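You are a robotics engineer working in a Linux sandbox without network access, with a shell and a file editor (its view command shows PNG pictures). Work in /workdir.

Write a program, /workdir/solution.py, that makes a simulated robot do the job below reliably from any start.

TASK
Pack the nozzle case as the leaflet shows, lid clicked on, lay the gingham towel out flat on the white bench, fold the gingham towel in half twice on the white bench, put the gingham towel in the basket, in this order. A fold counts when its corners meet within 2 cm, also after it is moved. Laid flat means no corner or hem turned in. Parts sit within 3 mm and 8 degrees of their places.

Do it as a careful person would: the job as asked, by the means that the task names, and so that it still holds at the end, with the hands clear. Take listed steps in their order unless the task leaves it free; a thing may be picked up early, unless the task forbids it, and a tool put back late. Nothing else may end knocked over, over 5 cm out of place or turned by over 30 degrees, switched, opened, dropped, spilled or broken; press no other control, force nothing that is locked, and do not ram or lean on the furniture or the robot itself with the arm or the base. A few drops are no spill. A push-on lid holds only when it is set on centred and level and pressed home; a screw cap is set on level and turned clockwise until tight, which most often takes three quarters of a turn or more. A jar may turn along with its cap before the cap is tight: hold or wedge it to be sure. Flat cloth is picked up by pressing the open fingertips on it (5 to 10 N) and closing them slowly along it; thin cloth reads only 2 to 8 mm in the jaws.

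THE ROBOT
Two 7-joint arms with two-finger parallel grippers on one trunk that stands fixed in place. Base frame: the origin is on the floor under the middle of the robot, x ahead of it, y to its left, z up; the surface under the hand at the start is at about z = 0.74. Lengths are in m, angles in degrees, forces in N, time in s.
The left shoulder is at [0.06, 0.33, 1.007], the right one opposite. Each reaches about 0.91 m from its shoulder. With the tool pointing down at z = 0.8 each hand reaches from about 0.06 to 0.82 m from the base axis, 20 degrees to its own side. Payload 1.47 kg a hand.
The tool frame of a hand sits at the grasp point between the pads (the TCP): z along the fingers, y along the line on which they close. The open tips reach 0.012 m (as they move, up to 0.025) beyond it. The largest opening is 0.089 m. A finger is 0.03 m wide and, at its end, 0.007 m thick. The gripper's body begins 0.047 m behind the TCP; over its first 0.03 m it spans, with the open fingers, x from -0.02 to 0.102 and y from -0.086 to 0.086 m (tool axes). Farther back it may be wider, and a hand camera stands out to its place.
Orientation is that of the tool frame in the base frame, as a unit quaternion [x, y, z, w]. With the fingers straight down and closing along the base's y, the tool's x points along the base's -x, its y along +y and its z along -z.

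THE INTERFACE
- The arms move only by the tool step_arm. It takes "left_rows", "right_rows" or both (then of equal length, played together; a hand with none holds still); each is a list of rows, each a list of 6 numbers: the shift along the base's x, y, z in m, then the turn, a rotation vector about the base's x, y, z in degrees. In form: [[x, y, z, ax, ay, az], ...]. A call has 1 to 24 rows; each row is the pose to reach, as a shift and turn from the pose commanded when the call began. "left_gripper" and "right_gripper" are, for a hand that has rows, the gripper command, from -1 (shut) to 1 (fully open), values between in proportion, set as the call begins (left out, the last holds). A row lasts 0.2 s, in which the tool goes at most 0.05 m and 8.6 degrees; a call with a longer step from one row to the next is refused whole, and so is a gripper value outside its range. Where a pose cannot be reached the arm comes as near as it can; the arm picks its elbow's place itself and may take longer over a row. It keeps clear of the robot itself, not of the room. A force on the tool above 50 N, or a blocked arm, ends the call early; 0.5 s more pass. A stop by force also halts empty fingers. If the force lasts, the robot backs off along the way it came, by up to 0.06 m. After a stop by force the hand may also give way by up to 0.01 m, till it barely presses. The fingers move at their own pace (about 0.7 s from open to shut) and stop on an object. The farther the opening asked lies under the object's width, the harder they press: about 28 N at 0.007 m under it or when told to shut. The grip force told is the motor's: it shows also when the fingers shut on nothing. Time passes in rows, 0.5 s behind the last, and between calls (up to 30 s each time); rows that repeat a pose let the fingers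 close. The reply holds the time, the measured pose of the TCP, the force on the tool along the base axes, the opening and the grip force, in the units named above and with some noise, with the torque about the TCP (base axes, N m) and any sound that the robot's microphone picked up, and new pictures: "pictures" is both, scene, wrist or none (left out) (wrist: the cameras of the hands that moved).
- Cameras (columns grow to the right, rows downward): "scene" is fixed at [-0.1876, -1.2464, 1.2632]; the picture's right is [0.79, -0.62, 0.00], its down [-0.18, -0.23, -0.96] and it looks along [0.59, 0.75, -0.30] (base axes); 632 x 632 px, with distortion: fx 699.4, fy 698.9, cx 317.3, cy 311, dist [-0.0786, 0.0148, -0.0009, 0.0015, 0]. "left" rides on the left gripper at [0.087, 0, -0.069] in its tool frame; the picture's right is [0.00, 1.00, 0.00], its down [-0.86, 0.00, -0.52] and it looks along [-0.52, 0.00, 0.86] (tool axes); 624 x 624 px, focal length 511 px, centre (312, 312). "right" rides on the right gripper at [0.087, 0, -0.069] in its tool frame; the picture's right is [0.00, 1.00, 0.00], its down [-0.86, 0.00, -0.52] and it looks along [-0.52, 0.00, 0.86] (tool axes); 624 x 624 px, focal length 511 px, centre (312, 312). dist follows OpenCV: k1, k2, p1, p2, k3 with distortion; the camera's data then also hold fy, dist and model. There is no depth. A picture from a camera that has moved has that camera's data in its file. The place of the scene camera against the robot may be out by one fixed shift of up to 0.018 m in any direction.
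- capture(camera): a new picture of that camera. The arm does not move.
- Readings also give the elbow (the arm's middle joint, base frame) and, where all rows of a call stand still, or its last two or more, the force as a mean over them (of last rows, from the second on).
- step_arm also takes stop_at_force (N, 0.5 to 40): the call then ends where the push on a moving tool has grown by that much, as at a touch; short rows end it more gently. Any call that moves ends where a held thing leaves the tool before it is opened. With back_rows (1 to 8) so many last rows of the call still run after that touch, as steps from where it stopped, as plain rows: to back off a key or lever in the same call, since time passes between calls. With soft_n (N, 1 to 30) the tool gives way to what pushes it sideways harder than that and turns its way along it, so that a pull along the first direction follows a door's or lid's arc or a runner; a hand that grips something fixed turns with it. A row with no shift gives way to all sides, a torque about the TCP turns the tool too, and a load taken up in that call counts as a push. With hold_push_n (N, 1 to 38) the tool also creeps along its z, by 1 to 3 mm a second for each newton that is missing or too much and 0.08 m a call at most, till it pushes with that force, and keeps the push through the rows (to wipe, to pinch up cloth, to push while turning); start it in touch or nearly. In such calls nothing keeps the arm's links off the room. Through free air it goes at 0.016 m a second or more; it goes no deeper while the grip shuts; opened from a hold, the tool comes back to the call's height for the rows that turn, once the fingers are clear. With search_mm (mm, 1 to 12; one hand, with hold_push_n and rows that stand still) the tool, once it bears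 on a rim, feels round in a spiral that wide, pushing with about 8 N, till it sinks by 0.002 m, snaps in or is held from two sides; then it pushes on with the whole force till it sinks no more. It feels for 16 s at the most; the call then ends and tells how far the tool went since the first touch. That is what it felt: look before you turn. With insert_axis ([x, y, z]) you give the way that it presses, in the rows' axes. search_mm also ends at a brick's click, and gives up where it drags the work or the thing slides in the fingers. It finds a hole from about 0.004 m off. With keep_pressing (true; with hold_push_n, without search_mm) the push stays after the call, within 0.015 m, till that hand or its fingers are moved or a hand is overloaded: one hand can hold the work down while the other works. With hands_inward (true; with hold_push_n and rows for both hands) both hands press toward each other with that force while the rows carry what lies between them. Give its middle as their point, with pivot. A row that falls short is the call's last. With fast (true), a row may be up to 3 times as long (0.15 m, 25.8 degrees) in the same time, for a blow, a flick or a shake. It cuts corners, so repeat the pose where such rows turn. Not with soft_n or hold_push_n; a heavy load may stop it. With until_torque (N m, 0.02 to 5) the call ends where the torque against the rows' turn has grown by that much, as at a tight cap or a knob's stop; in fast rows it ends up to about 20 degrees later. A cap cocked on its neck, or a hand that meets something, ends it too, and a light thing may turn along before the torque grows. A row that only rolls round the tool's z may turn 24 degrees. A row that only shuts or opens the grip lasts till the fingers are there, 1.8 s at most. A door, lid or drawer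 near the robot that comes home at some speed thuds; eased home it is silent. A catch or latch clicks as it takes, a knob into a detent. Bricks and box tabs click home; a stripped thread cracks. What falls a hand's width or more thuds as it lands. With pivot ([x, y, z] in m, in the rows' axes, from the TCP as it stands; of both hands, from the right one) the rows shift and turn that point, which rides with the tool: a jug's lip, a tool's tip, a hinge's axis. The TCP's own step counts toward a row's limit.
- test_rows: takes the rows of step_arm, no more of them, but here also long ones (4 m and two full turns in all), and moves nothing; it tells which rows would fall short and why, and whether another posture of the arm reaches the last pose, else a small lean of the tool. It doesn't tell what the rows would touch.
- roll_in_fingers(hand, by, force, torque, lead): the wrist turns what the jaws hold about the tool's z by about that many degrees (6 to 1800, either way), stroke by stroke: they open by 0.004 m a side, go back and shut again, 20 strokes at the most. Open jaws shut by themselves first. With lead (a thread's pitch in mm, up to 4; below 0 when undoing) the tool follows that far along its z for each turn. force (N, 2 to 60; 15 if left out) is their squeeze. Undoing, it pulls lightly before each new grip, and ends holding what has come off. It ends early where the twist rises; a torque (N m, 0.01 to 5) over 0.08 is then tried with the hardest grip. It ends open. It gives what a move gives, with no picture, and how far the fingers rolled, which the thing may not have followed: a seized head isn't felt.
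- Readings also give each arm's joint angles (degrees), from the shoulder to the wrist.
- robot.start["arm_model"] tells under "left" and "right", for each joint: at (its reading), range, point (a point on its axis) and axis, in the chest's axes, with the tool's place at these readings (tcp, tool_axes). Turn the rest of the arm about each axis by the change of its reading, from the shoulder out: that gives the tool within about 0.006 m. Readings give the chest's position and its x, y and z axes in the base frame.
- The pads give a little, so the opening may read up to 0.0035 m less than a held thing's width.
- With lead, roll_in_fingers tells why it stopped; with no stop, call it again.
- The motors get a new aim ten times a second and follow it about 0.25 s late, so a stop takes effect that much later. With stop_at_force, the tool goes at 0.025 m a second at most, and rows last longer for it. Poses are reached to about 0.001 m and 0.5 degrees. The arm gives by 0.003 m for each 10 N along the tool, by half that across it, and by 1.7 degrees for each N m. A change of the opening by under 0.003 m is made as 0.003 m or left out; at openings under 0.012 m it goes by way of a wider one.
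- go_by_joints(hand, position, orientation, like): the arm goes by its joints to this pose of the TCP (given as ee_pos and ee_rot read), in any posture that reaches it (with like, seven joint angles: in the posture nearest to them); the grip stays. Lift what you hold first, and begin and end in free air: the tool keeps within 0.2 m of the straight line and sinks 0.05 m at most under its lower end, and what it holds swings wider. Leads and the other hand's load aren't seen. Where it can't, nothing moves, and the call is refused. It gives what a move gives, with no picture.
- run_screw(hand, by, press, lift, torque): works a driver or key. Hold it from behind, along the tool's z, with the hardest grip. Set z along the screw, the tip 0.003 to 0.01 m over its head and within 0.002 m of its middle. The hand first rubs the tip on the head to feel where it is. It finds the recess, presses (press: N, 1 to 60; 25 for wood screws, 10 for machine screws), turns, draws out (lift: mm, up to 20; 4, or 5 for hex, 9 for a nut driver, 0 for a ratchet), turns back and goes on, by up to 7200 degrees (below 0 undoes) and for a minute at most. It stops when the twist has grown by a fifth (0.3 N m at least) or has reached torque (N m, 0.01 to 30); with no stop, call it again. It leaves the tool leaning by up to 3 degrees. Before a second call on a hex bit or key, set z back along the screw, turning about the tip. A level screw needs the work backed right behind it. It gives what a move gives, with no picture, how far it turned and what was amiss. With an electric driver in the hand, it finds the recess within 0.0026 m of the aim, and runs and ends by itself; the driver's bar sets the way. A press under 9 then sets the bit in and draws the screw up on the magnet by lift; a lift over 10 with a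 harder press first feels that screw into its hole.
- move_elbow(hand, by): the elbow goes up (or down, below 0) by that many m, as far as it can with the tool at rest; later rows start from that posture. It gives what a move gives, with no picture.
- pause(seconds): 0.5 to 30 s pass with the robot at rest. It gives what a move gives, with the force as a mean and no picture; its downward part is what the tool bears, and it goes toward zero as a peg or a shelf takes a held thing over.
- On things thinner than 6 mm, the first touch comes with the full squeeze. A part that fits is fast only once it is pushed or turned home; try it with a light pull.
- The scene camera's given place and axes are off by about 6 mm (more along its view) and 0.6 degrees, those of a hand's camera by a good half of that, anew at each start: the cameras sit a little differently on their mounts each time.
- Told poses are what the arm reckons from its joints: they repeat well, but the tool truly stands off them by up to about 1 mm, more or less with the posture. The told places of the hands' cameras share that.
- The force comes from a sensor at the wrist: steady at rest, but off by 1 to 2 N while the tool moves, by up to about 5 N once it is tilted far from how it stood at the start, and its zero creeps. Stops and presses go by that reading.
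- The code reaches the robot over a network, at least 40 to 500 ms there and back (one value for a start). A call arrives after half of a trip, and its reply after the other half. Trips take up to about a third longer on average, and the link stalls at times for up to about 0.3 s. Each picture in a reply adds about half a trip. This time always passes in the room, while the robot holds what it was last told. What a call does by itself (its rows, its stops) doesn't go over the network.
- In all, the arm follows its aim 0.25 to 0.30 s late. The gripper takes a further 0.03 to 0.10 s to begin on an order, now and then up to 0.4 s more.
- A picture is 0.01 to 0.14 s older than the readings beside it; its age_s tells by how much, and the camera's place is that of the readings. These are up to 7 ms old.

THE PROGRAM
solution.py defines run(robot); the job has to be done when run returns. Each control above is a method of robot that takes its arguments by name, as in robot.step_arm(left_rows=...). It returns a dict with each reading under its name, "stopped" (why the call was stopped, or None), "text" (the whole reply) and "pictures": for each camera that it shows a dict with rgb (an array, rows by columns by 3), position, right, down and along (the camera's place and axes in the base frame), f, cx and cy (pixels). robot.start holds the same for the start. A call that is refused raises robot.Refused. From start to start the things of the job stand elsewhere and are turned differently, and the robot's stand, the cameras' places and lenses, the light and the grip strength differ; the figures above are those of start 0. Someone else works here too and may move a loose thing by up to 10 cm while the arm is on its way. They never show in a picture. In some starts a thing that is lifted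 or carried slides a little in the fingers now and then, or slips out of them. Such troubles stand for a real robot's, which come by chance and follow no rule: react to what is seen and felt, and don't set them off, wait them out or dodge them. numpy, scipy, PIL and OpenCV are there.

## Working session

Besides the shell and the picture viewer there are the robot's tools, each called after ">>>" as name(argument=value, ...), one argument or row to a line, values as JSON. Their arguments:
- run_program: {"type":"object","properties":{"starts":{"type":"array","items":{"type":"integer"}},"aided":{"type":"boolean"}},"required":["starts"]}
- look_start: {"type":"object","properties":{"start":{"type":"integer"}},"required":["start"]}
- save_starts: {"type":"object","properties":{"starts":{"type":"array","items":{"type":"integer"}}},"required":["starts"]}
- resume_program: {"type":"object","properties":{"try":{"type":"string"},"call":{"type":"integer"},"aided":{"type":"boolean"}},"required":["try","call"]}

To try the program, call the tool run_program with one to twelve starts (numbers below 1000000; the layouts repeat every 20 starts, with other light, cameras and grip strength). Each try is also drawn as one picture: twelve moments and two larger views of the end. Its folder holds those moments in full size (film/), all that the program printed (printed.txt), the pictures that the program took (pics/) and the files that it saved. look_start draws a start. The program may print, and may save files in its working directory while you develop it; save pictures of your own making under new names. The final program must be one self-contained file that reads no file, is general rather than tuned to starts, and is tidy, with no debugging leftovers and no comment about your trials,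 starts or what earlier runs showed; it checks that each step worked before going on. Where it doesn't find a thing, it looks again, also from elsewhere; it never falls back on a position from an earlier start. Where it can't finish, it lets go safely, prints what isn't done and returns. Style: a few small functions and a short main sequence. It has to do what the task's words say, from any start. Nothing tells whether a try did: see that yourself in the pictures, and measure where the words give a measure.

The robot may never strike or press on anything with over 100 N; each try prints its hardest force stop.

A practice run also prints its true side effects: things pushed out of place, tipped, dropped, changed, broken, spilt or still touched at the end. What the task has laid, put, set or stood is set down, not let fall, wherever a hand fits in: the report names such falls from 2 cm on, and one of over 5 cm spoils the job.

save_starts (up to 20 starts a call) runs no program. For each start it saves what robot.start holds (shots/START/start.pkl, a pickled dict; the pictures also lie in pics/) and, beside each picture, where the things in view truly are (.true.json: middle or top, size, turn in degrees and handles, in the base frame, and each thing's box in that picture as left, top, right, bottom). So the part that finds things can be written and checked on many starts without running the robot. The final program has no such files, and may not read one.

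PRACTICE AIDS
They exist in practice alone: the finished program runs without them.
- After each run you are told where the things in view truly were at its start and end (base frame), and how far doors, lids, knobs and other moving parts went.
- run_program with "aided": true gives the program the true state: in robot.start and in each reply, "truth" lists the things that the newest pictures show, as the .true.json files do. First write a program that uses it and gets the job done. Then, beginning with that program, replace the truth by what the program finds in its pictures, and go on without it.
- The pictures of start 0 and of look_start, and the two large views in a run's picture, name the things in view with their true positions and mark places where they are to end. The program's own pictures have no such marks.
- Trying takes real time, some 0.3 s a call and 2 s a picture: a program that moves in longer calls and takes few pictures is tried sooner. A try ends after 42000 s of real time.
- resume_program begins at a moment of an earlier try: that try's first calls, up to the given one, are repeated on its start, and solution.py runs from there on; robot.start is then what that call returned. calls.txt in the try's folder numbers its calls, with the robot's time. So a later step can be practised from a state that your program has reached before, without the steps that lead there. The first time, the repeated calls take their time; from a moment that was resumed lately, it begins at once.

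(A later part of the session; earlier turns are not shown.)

```bash
cd /workdir && cat src/e_towel.py src/z_main.py
```

```text
# ---------------------------------------------------------------- handling cloth (a grip: each hand's fingertip pose)

FINGER, CLOTH = 0.0245, BENCH + 0.005
HEAP = 0.6  # a towel that covers less than this share of its area counts as a heap
SHY = 0.01  # the flat towel lies this far off the middle, away from the basket
GIVE = 0.0015  # a pressing hand gives this far towards the other side
HANDLE = 0.45  # the folded towel is carried by this share of its crease, from the near end
OUTER = {"left": 1, "right": -1}
NEAR, FAR = 1, -1
AHEAD, ASIDE = np.eye(2)
TIP = {"left": (-0.001, -0.013), "right": (0.003, 0.008)}


def by_tips(hand, p, lift=0.0):
    """The pose of the TCP that puts the fingertips at a pose, or that much short of it."""
    tips = p[:3] - rotation(p).apply([0, 0, lift])
    q = leaned(hand, np.r_[tips - rotation(p).apply([0, 0, FINGER]), p[3:]])
    return np.r_[tips - rotation(q).apply([0, 0, FINGER]), q[3:]]


def leaning(grip, lean, way):
    """The grip with the wrists leaned ahead of the fingertips along a way."""
    return {hand: np.r_[p[:4], lean * unit(heading(-way) - p[3])] for hand, p in grip.items()}


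def reach(arms, grip, lifts, **options):
    return arms.move({hand: [by_tips(hand, p, lift) for lift in lifts] for hand, p in grip.items()}, **options)


def middle_of(grip):
    return np.mean(list(grip.values()), 0)[:2]


def carry(arms, grip, stops, **options):
    """Moves the hands as one through stops: x, y and z of their middle, and its turn. Returns the new grip."""
    middle = np.mean(list(grip.values()), 0)[:3]
    way = np.array([np.r_[middle, 0], *stops])
    way = np.vstack([np.linspace(a, b, int(abs(b[3] - a[3]) / 14) + 2)[1:] for a, b in zip(way, way[1:])])
    turns = Rotation.from_euler("z", way[:, 3:], degrees=True)
    paths = {hand: np.c_[way[:, :3] + turns.apply(p[:3] - middle), way[:, 3] + p[3], np.tile(p[4:], (len(way), 1))]
             for hand, p in grip.items()}
    arms.move({hand: [by_tips(hand, p) for p in path] for hand, path in paths.items()}, **options)
    return {hand: path[-1] for hand, path in paths.items()}


def overview(arms, bench):
    """The left hand's view of the whole free space, with the right hand out of its way."""
    arms.move({"left": overhead("left", (bench.front + 0.11, bench.middle), 1.3),
               "right": pose((max(bench.front + 0.12, 0.4), bench.middle - 0.46), 0.92)}, width=WIDE)
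    arms.raise_elbow()
    for hand in BOTH:
        arms.unwind(hand)
    return arms.look("left")


def survey(arms, bench):
    """A view of the towel and its shape; the left hand then comes down well ahead of its shoulder."""
    view = overview(arms, bench)
    shape = towel_shape(view)
    if shape is None:
        shape, view = look_around(arms, (bench.front + 0.2, bench.middle), 0.5, towel_shape, "towel", "left")
    arms.move({"left": pose((max(bench.front + 0.2, 0.44), bench.middle + 0.15), 0.95)})
    return view, shape


def find_bench(arms):
    """Measures the free space; from then on the left elbow stays this side of the basket's far rim."""
    bench = Bench(0.3, 0.05, 0.25)
    for _ in range(4):
        guess, bench = bench, free_bench(overview(arms, bench))
        if bench is None:
            bench = look_around(arms, np.add(guess[:2], [0.2, 0]), 0.5, free_bench, "towel", "left")[0]
        if np.abs(np.subtract(guess, bench)[:2]).max() < 0.03:
            break
    arms.elbow_limit = bench.middle + bench.half + BASKET[0] - 0.06
    return bench


def hover(arms, grip, width, shift_of):
    """Brings the open hands over their spots and corrects these by a close look."""
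    reach(arms, grip, [0.08], width=width)
    arms.hold(grip, pictures="wrist")
    for hand, p in grip.items():
        shift = shift_of(hand, arms.view(hand))
        if shift is None:
            raise Setback("the towel is not where it was seen")
        p[:2] += shift


def touch_down(arms, grip, **options):
    """Lowers the fingertips gently; tells whether they got down without meeting anything."""
    reach(arms, grip, [0.047], **options)
    reach(arms, grip, [0], step=0.005, stop_at_force=4)
    return max(arms.at(hand)[2] - p[2] for hand, p in grip.items()) < FINGER + 0.012


def knead(arms, grip, widths, push=6, rows=1):
    """Keeps the fingertips pressed on the cloth while they go slowly through a series of openings."""
    arms.hold(grip, rows=3, hold_push_n=push)
    for width in widths:
        arms.hold(grip, rows=rows + (width == 0), hold_push_n=push, width=width)


def pinch(arms, grip, widths, push=6):
    """Draws the cloth up between the open fingertips."""
    if not touch_down(arms, grip):
        raise Setback("something is in the way")
    knead(arms, grip, widths, push)


def release(arms, grip, width=0.028):
    """Opens the fingers, draws them back off the cloth and raises the hands upright."""
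    arms.hold(grip, width=width)
    back = {hand: by_tips(hand, p, 0.025) for hand, p in grip.items()}
    arms.move({hand: [p, pose(p, p[2] + 0.06, p[3])] for hand, p in back.items()})


def lift_clear(arms):
    arms.hold(BOTH, width=0.04)
    arms.move({hand: pose(p, max(p[2], 0.87), p[3]) for hand, p in zip(BOTH, map(arms.at, BOTH))})


def put_down(arms, bench):
    """Draws whatever cloth still hangs from the hands down onto the bench and lets go of it."""
    grip = {hand: pose(p, p[2], p[3]) for hand, p in zip(BOTH, map(arms.at, BOTH))
            if 0.0005 < arms.opening(hand) < 0.015 and p[2] > BENCH + 0.06}
    if len(grip) == 1:
        (hand,), (other,) = grip, set(BOTH) - set(grip)
        arms.move({other: pose((max(bench.front + 0.12, 0.4), bench.middle + 0.42 * OUTER[other]), 1.0)}, width=0.04)
        way = [(0.24, 0.0, 1.3), (0.24, -0.17, 1.26), (0.12, 0.16, 0.85), (0.1, 0.19, 0.78)]
        arms.move({hand: [pose((bench.front + x, bench.middle + y * OUTER[hand]), z) for x, y, z in way]}, step=0.04)
    elif grip:
        apart = np.abs(grip["left"] - grip["right"])
        way, length = (-AHEAD, 0.285) if apart[1] > apart[0] else (ASIDE, 0.2)
        lay(arms, grip, length, [bench.front + 0.18, bench.middle] + 0.42 * length * way, way)
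    lift_clear(arms)


def stretch(arms, grip):
    """Moves the hands apart till the edge between them is just taut."""
    def pull():
        arms.hold(BOTH, rows=3)
        return (arms.last["right_contact_force"][1] - arms.last["left_contact_force"][1]) / 2

    def spaced(gap):
        return {hand: np.r_[p[0], middle_of(grip)[1] + OUTER[hand] * gap / 2, p[2:]] for hand, p in grip.items()}
    slack = pull()
    reach(arms, spaced(0.48), [0], step=0.01, stop_at_force=3)
    gap = arms.at("left")[1] - arms.at("right")[1]
    while pull() - slack > 1.2 and gap > 0.2:
        gap -= 0.008
        reach(arms, spaced(gap), [0])
    return spaced(gap)


def lay(arms, grip, length, end, way, drag=0.02, height=0.007, run_up=0.05):
    """Lands the foot of the hanging cloth and draws it out flat along a way, the hands ending at end."""
    grip = carry(arms, grip, [(*end - (length + drag + run_up) * way, BENCH + length + 0.03, 0)], step=0.04, rest=2)
    stops = [(length + drag - 0.02, length - 0.015), (0.04, height + 0.018), (0, height)]
    return carry(arms, grip, [(*end - back * way, BENCH + up, 0) for back, up in stops], step=0.04)


# ---------------------------------------------------------------- spreading and folding the towel

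def hem(shape, side):
    """The near or far hem: its corner for each hand, and its turn."""
    left, right = shape.corners[[0, 1] if side == NEAR else [3, 2]]
    return {"left": left, "right": right}, heading(left - right) - 90


def inside(bench, shape, side, across, along):
    """A grip that closes across the hem, inside both of its corners and clear of what stands beside them."""
    corners, turn = hem(shape, side)
    grip = {}
    for hand, corner in corners.items():
        inset = max(along, OUTER[hand] * (corner[1] - bench.middle) - bench.half + 0.018)
        spot = corner + side * across * unit(turn) - OUTER[hand] * inset * unit(turn + 90)
        grip[hand] = pose(spot, CLOTH, 180 - 90 * OUTER[hand] + turn)
    if grip["left"][1] - grip["right"][1] < 0.23:
        raise Setback("the towel leaves no room for both hands")
    return grip


def flaw(shape, side):
    """How much is turned in along the near or far hem."""
    first = 0 if side == NEAR else 2
    return max(shape.blunt[first:first + 2].max(), (TOWEL[0] - shape.sides[first]) / 3)


def is_flat(shape, tolerance):
    full_size = shape.sides[[1, 3]].min() > TOWEL[1] - tolerance and shape.area > 0.97
    return full_size and max(flaw(shape, NEAR), flaw(shape, FAR)) < tolerance


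def spread(arms, bench, shape, side, flip):
    """Hangs the towel from the corners of a hem and lays it down, turned over or not; returns where that hem ends."""
    corners, turn = hem(shape, side)
    heaped = shape.area < HEAP
    if heaped:
        grip, turn = {hand: pose(corner + TIP[hand], CLOTH) for hand, corner in corners.items()}, 0
        if grip["left"][1] - grip["right"][1] < 0.19:
            raise Setback("the towel leaves no room for both hands")
    else:
        grip = inside(bench, shape, side, 0.01, 0.01)
    hover(arms, grip, 0.04, lambda hand, view: corner_shift(view, corners[hand], turn + OUTER[hand] * (90 + 45 * side)))
    pinch(arms, grip, (0.028, 0.016, 0))
    if min(map(arms.opening, BOTH)) < 0.001:
        raise Setback("missed a corner")
    gap = np.linalg.norm(grip["left"][:2] - grip["right"][:2]) - 0.02
    high = {hand: pose((bench.front + 0.22, bench.middle + OUTER[hand] * gap / 2), 1.075, p[3] - turn, -15 * heaped)
            for hand, p in grip.items()}
    arms.move({hand: [by_tips(hand, grip[hand], 0.05), by_tips(hand, high[hand])] for hand in BOTH})
    grip = stretch(arms, high)
    bunched = (grip["left"][1] - grip["right"][1] < 0.41) * np.sign(arms.opening("right") - arms.opening("left"))
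    way = side if flip else -side
    end = (bench.front + (0.325 if way > 0 else 0.055), bench.middle - SHY + 0.033 * bunched)
    release(arms, lay(arms, grip, 0.285, np.array(end), way * AHEAD))
    return -way


def centre(arms, bench, shape):
    """Slides the towel back if it is too close to the basket or to what stands behind it; returns its shape."""
    far, left = shape.corners.max(0)
    off = np.array([bench.front + 0.345 - far, bench.middle - SHY - shape.corners[:, 1].mean()])
    if off[0] > -0.012 and left < bench.middle + bench.half - 0.006:
        return shape
    if not touch_down(arms, inside(bench, shape, NEAR, 0.05, shape.sides[0] / 2 - 0.14), width=0):
        raise Setback("something is in the way")
    arms.hold(BOTH, rows=3, hold_push_n=5)
    arms.move({hand: arms.at(hand) + np.r_[off, 0, 0, 0, 0] for hand in BOTH}, step=0.012, hold_push_n=5)
    arms.rise(BOTH, 0.08)
    return survey(arms, bench)[1]


def iron(arms, bench, shape, side):
    """Strokes the corners of a hem outwards, just over the cloth, and presses them flat."""
    ends = inside(bench, shape, side, 0.0, 0.009 - np.clip(TOWEL[0] - 0.01 - shape.sides[1 - side], 0, 0.03))
    if touch_down(arms, inside(bench, shape, side, 0.06, 0.05), width=0):
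        reach(arms, ends, [-0.001], step=0.015)
        arms.hold(BOTH, rows=4, hold_push_n=8)
    arms.rise(BOTH, 0.075)


def knead_corner(arms, shape, index, inset, widths, z=BENCH + 0.002):
    """Works a corner between two fingertips on its diagonal, the outer one on its very tip."""
    hand, side = ("left", "right", "right", "left")[index], NEAR if index < 2 else FAR
    corner, outward = shape.corners[index], hem(shape, side)[1] + OUTER[hand] * (90 + 45 * side)
    spot = corner - inset * unit(outward) + 0.004 * OUTER[hand] * side * unit(outward + 90)
    grip = {hand: pose(spot, CLOTH, wrap(outward + 90, 180, 180))}
    hover(arms, grip, widths[0], lambda _, view: corner_shift(view, corner, outward, z))
    if touch_down(arms, grip):
        knead(arms, grip, widths[1:], rows=3)
    reach(arms, grip, [0.08])


def smooth(arms, bench, sides):
    """Pulls pleats out of the corners of these hems and irons them; returns the towel's shape."""
    shape = survey(arms, bench)[1]
    if shape.area < 0.75:
        return shape
    pleated = [index for side in sides for index in (1 - side, 2 - side) if shape.blunt[index] > 0.012]
    for index in pleated:
        knead_corner(arms, shape, index, 0.034, (0.044, 0.059, 0.074, WIDE))
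        shape = survey(arms, bench)[1]
    for side in sides:
        iron(arms, bench, shape, side)
    return survey(arms, bench)[1]


def flatten(arms, bench):
    """Spreads and smooths the towel till it lies flat; a hem that stays tucked under is turned to the top."""
    shape, held, flip = survey(arms, bench)[1], FAR, True
    for tolerance in np.linspace(0.013, 0.023, 7):
        try:
            heaped, tucked = shape.area < HEAP, flaw(shape, -held) > max(0.02, flaw(shape, held))
            flip = heaped or not flip and (tucked or tolerance > 0.019)
            side = NEAR if heaped else held if flip else -held
            held = spread(arms, bench, centre(arms, bench, shape) if side == FAR else shape, side, flip)
            shape = smooth(arms, bench, [-held] if flip else [held, -held])
            if not flip and shape.blunt.max() > 0.012:
                shape = smooth(arms, bench, [NEAR if shape.blunt.argmax() < 2 else FAR])
            if not flip and is_flat(shape, tolerance):
                # Spreading leaves the far left corner curled up; arching it the other way takes that out.
                shape = centre(arms, bench, shape)
                return knead_corner(arms, shape, 3, 0.024, (0.044, 0.034, 0.024, 0.044), BENCH + 0.012)
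        except Setback:
            put_down(arms, bench)
            shape = survey(arms, bench)[1]
    raise Setback("the towel does not lie flat")


def beside(grip):
    """The grip with each hand upright and well out to its own side."""
    return {hand: pose(p[:2] + 0.11 * OUTER[hand] * ASIDE, p[2], p[3]) for hand, p in grip.items()}


def over_middle(arms, view, shape, yaws, insets):
    """Brings a far and a near hand (in the order of yaws) over the towel's middle line; returns grip and turn."""
    near, far = middle_line(shape)
    turn = heading(far - near)
    spots = far - insets[0] * unit(turn), near + insets[1] * unit(turn)
    grip = {hand: pose(spot, CLOTH, yaw + turn) for (hand, yaw), spot in zip(yaws.items(), spots)}
    reach(arms, beside(grip), [0.13], width=0.043)
    hover(arms, grip, 0.043, lambda hand, close: weave_shift(close, view, grip[hand][:2]))
    return {hand: p + [0, OUTER[hand] * GIVE, 0, 0, 0, 0] for hand, p in grip.items()}, turn


def check_hold(arms, grip, least):
    """Lifts the pinched cloth a little; if a hand holds less than its least thickness, both smooth it down again."""
    reach(arms, grip, [0.02], step=0.02)
    if any(arms.opening(hand) < thickness for hand, thickness in zip(BOTH, least)):
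        reach(arms, grip, [0], step=0.01)
        knead(arms, grip, np.arange(0.014, 0.07, 0.012), 8)
        reach(arms, grip, [0.07])
        reach(arms, beside(grip), [0.12])
        raise Setback("missed a layer of the towel")


def fold_once(arms, bench, view, shape):
    """Lifts the towel across its middle so that it hangs double, turns it a quarter and lays it down, crease near."""
    too_far = strain("right", pose(shape.corners[2:].mean(0) - 0.02 * AHEAD, CLOTH + FINGER)) > 0
    side, length = 1 if too_far else -1, TOWEL[0] / 2 - 0.02
    yaws = {hand: 180 - 90 * (OUTER[hand] + side) for hand in BOTH[::side]}
    grip, turn = over_middle(arms, view, shape, yaws, (0.024, 0.024))
    pinch(arms, grip, (0.031, 0.018, 0), 8)
    check_hold(arms, grip, (0.001, 0.001))
    room, top = bench.half - TOWEL[1] / 2 - 0.02, BENCH + length + 0.035
    end = np.clip([0.36, 0], [bench.front + 0.06, bench.middle - room], [bench.front + 0.1, bench.middle + room])
    stops = [(*middle_of(grip), top, 20 * side - turn), (bench.front + 0.22, end[1], top, 90 * side - turn)]
    grip = carry(arms, grip, stops, step=0.035)
    release(arms, lay(arms, leaning(grip, 55, -end), length, end, -AHEAD, height=0.015, run_up=0.03), 0.02)


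def fold_again(arms, bench, view, shape):
    """Lifts the folded towel across its middle in the same way and lays it down with the new crease to the left."""
    length = TOWEL[1] / 2 - 0.02
    grip, turn = over_middle(arms, view, shape, {"left": 180, "right": 180}, (0.03, 0.011))
    pinch(arms, grip, (0.035, 0.026, 0.017), 8)
    # Shutting under the full push would squeeze the inner layer out.
    arms.hold(BOTH, rows=4, hold_push_n=2)
    arms.hold(BOTH, rows=2, width=0)
    check_hold(arms, grip, (0.003, 0.001))
    grip = carry(arms, grip, [(*middle_of(grip), BENCH + length + 0.035, -turn)], step=0.035)
    end = np.array([bench.front + 0.19, bench.middle - bench.half + length + 0.08])
    grip = lay(arms, leaning(grip, 45, ASIDE), length, end, ASIDE, drag=0.04, height=0.012, run_up=0.025)
    release(arms, grip, 0.02)
    reach(arms, beside(grip), [0.12])


def folds_in(shape):
    """How often the towel is folded, going by its sides; None if it is neither flat nor neatly folded."""
    for folds, size in enumerate([TOWEL, TOWEL[::-1] / [1, 2], TOWEL[::-1] / 2]):
        if np.abs(shape.sides - np.tile(size, 2)).max() < 0.03:
            return folds


def fold_twice(arms, bench):
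    for _ in range(7):
        view, shape = survey(arms, bench)
        folds = folds_in(shape)
        if folds == 2:
            return
        if folds is None:
            flatten(arms, bench)
            continue
        try:
            (fold_once, fold_again)[folds](arms, bench, view, shape)
        except Setback:
            put_down(arms, bench)
    raise Setback("the folds do not come out right")


def take_crease(arms, shape, lean):
    """Takes the raised crease of the folded towel without pressing on the layers; with less lean it digs deeper."""
    near, far = shape.corners[[0, 3]]
    spot, outward = near + HANDLE * (far - near), heading(far - near) + 90
    grip = leaning({"left": pose(spot - 0.011 * unit(outward), BENCH, outward + 90)}, lean, unit(outward))
    hover(arms, grip, 0.046, lambda hand, view: edge_shift(view, spot, outward))
    for width in (0.046, 0.03, 0.015, 0):
        grip["left"][2] = BENCH + max(width / 2 + 0.007, 0.0115) * np.sin(np.radians(lean)) + 0.002
        if width > 0.04:
            touch_down(arms, grip)
        else:
            reach(arms, grip, [0], width=width, rest=1)
    if arms.opening("left") < 0.003:
        release(arms, grip, 0.046)
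        raise Setback("missed the crease")
    return grip


def to_basket(arms, grip, basket):
    """Draws the folded towel by its crease low over the basket's rim and lays it on the bottom."""
    way, turn = unit(basket[2] + 90), basket[2] + 180 - grip["left"][3]
    middle = basket[:2] + (HANDLE - 0.5) * TOWEL[0] / 2 * unit(basket[2])
    stops = [(*middle_of(grip), BENCH + 0.02, 0), (*middle - 0.23 * way, BENCH + 0.03, turn)]
    grip = carry(arms, leaning(grip, 0, way), stops, step=0.025)
    stops = [(-0.15, 0.1), (-0.04, 0.1), (0.045, 0.035), (0.055, 0.015)]
    release(arms, carry(arms, grip, [(*middle + along * way, BENCH + up, 0) for along, up in stops], step=0.02))


def stow(arms, bench):
    """Brings the folded towel into the basket and looks whether it lies within the rim."""
    for lean in (20, 13, 7, 7):
        arms.hold(LEFT, width=WIDE)
        basket, view = look_around(arms, (bench.front + 0.17, bench.middle + 0.39), 0.52, find_basket, "basket", "left")
        if lies_in(towel_shape(view, BENCH + 0.012), basket):
            return
        shape = survey(arms, bench)[1]
        if folds_in(shape) != 2:
            raise Setback("the towel does not lie folded on the bench or in the basket")
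        try:
            to_basket(arms, take_crease(arms, shape, lean), basket)
        except Setback:
            lift_clear(arms)
    raise Setback("the towel does not come along")


# ---------------------------------------------------------------- the job

def attempt(step, recover, arms, *args, tries=3):
    """Runs a step; after a setback the hands let go safely and the step begins anew with a look."""
    for left in reversed(range(tries)):
        try:
            return step(arms, *args)
        except (Setback, arms.robot.Refused):
            recover(arms)
            if not left:
                raise


def run(robot):
    arms = Arms(robot)
    to_do = ["pack the nozzles", "click the lid on", "lay the towel flat", "fold it twice", "put it in the basket"]
    try:
        case = attempt(pack_nozzles, stand_down, arms)
        to_do.pop(0)
        attempt(close_lid, stand_down, arms, case)
        to_do.pop(0)
        bench = attempt(find_bench, lift_clear, arms)
        for step in (flatten, fold_twice, stow):
            attempt(step, lift_clear, arms, bench, tries=2)
            to_do.pop(0)
        print("The case is packed and shut, and the towel lies folded in the basket.")
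    except (Setback, robot.Refused) as trouble:
        print(f"Stopped: {trouble}. Not done: {', '.join(to_do)}.")
```

```bash
cd /workdir && cat src/d_see.py
```

```text
# ---------------------------------------------------------------- seeing the bench, the towel and the basket

TOWEL = np.array([0.473, 0.312])
BASKET, RIM = np.array([0.231, 0.306]), 0.785
Bench = namedtuple("Bench", "front middle half")


def disc(mm):
    return cv2.getStructuringElement(cv2.MORPH_ELLIPSE, (2 * mm + 1, 2 * mm + 1))


class Plan:
    """A view redrawn from straight above, one pixel a millimetre, with x down the rows."""

    def __init__(self, view, centre=None, half=(300, 330), z=BENCH + 0.002):
        self.origin = (view.position[:2] + [0.04, 0] if centre is None else centre) - np.array(half) / 1000
        points = at_height(self.origin + np.mgrid[:2 * half[0] + 1, :2 * half[1] + 1].transpose(1, 2, 0) / 1000, z)
        white = np.median(view.rgb[view.grey > np.percentile(view.grey, 85)], 0)
        pixels = np.float32(view.project(points))
        rgb = cv2.remap(view.rgb / white, pixels, None, cv2.INTER_LINEAR, borderValue=(0.7,) * 3)
        red, green, blue = np.log(cv2.GaussianBlur(rgb, (0, 0), 1) + 0.06).transpose(2, 0, 1)
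        self.grey, self.brown = (red + green + blue) / 3, green - blue
        self.pink = np.minimum(red - green, (red + 2 * blue) / 3 - green + 0.03)

    def towel(self):
        red = cv2.dilate(cv2.erode(np.uint8(self.pink > 0.26), disc(1)), disc(22))
        return cv2.morphologyEx(red * (self.pink > 0.075), cv2.MORPH_CLOSE, disc(14))

    def outline(self, mask):
        """The outline of the largest patch of a mask, in the base frame; None if there is none to speak of."""
        outlines = cv2.findContours(np.uint8(mask), cv2.RETR_EXTERNAL, cv2.CHAIN_APPROX_NONE)[0]
        outlines = [outline for outline in outlines if cv2.contourArea(outline) > 0.01 * mask.size]
        return self.origin + max(outlines, key=cv2.contourArea)[:, 0, ::-1] / 1000 if outlines else None


def free_bench(view):
    """The bench's front edge, and the middle and half the width of the free space around the towel, or None."""
    plan = Plan(view)
    towel = plan.towel()
    if plan.outline(towel) is None:
        return None
    middle = int(np.nonzero(towel)[1].mean())
    profile = np.median(np.exp(plan.grey[:, max(middle - 120, 0):middle + 120]), 1)
    front = np.argmax(profile[6:350] - profile[:344]) + 3
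    grey = cv2.GaussianBlur(plan.grey, (0, 0), 1)
    edges = (np.abs(2 * grey - np.roll(grey, 4, 1) - np.roll(grey, -4, 1)) > 0.12) > cv2.dilate(towel, disc(25))
    taken = np.r_[0, np.flatnonzero(edges[front + 40:front + 340].sum(0) > 8), len(grey.T)]
    right, left = plan.origin[1] + np.array([taken[taken <= middle].max(), taken[taken > middle].min()]) / 1000
    return Bench(plan.origin[0] + front / 1000, (left + right) / 2, (left - right) / 2)


def find_basket(view):
    """The middle of the basket and the heading of its length; None unless all of it is seen."""
    plan = Plan(view, z=RIM)
    outline = plan.outline(cv2.morphologyEx(np.uint8(plan.brown > 0.2), cv2.MORPH_OPEN, disc(2)))
    if outline is not None:
        centre, size, angle = cv2.minAreaRect(np.float32(outline))
        if np.all(np.abs(np.sort(size) - BASKET) < 0.015):
            return np.r_[centre, wrap(angle + 90 * (size[0] < size[1]), period=180)]


Shape = namedtuple("Shape", "outline corners sides blunt area")


def towel_shape(view, z=BENCH + 0.002):
    """The towel's corners (near left, near right, far right, far left), the sides after them and how blunt they are."""
    plan = Plan(view, z=z)
    outline = plan.outline(plan.towel())
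    if outline is None:
        return None
    outwards = wrap(cv2.minAreaRect(np.float32(outline))[2], period=90) + np.array([135, 225, 315, 45])
    corners = outline[np.argmax(outline @ unit(outwards).T, 0)]
    blunt = []
    for corner, outward in zip(corners, outwards):
        around = outline[np.linalg.norm(outline - corner, axis=1) < 0.06] - corner
        blunt.append((around @ unit(outward + np.array([-45, 45])).T).max(0).sum() / np.sqrt(2))
    sides = np.linalg.norm(np.roll(corners, -1, 0) - corners, axis=1)
    return Shape(outline, corners, sides, np.array(blunt), cv2.contourArea(np.float32(outline)) / TOWEL.prod())


def lies_in(shape, basket):
    if shape is None or shape.area < 0.2:
        return False
    return np.all(np.abs((shape.outline - basket[:2]) @ unit(basket[2] + np.array([90, 0])).T) < BASKET / 2)


def middle_line(shape):
    """The near and far ends of the line half way between the towel's left and right sides."""
    near, far = shape.corners[:2].mean(0), shape.corners[2:].mean(0)
    axes, length = unit(heading(far - near) + np.array([0, 90])), np.linalg.norm(far - near)
    local = (shape.outline - near) @ axes.T
    local = local[np.abs(local[:, 0] / length - 0.5) < 0.4]
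    line = np.mean([np.polyfit(*local[local[:, 1] * side > 0].T, 1) for side in (-1, 1)], 0)
    return [near + np.array([along, np.polyval(line, along)]) @ axes for along in (0, length)]


def corner_shift(close, corner, outward, z=BENCH + 0.002):
    """How far a corner of the towel lies off its expected place in a close view; None if it is not there."""
    plan = Plan(close, corner, (60, 60), z)
    outline = plan.outline(plan.towel())
    if outline is not None:
        out = (outline - corner) @ unit(outward) - np.maximum(np.linalg.norm(outline - corner, axis=1) - 0.03, 0) / 2
        shift = outline[out > out.max() - 0.0015].mean(0) - corner
        return shift if np.linalg.norm(shift) < 0.025 else None


def edge_shift(close, spot, outward):
    """How far the edge of the folded towel lies beyond a spot in a close view; None if it is not there."""
    plan = Plan(close, spot, (40, 60), BENCH + 0.012)
    outline = plan.outline(plan.towel())
    if outline is not None:
        out, along = ((outline - spot) @ unit(outward + np.array([0, 90])).T).T
        shift = out[np.abs(along) < 0.015].max(initial=-1)
        return shift * unit(outward) if abs(shift) < 0.025 else None


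def weave_shift(close, far, spot):
    """How far the checks at a spot of a far view lie off it in a close view; None unless the two agree."""
    fit = cv2.matchTemplate(Plan(close, spot, (41, 41)).pink, Plan(far, spot, (30, 30)).pink, cv2.TM_CCOEFF_NORMED)
    return (np.array(np.unravel_index(fit.argmax(), fit.shape)) - 11) / 1000 if fit.max() > 0.55 else None
```

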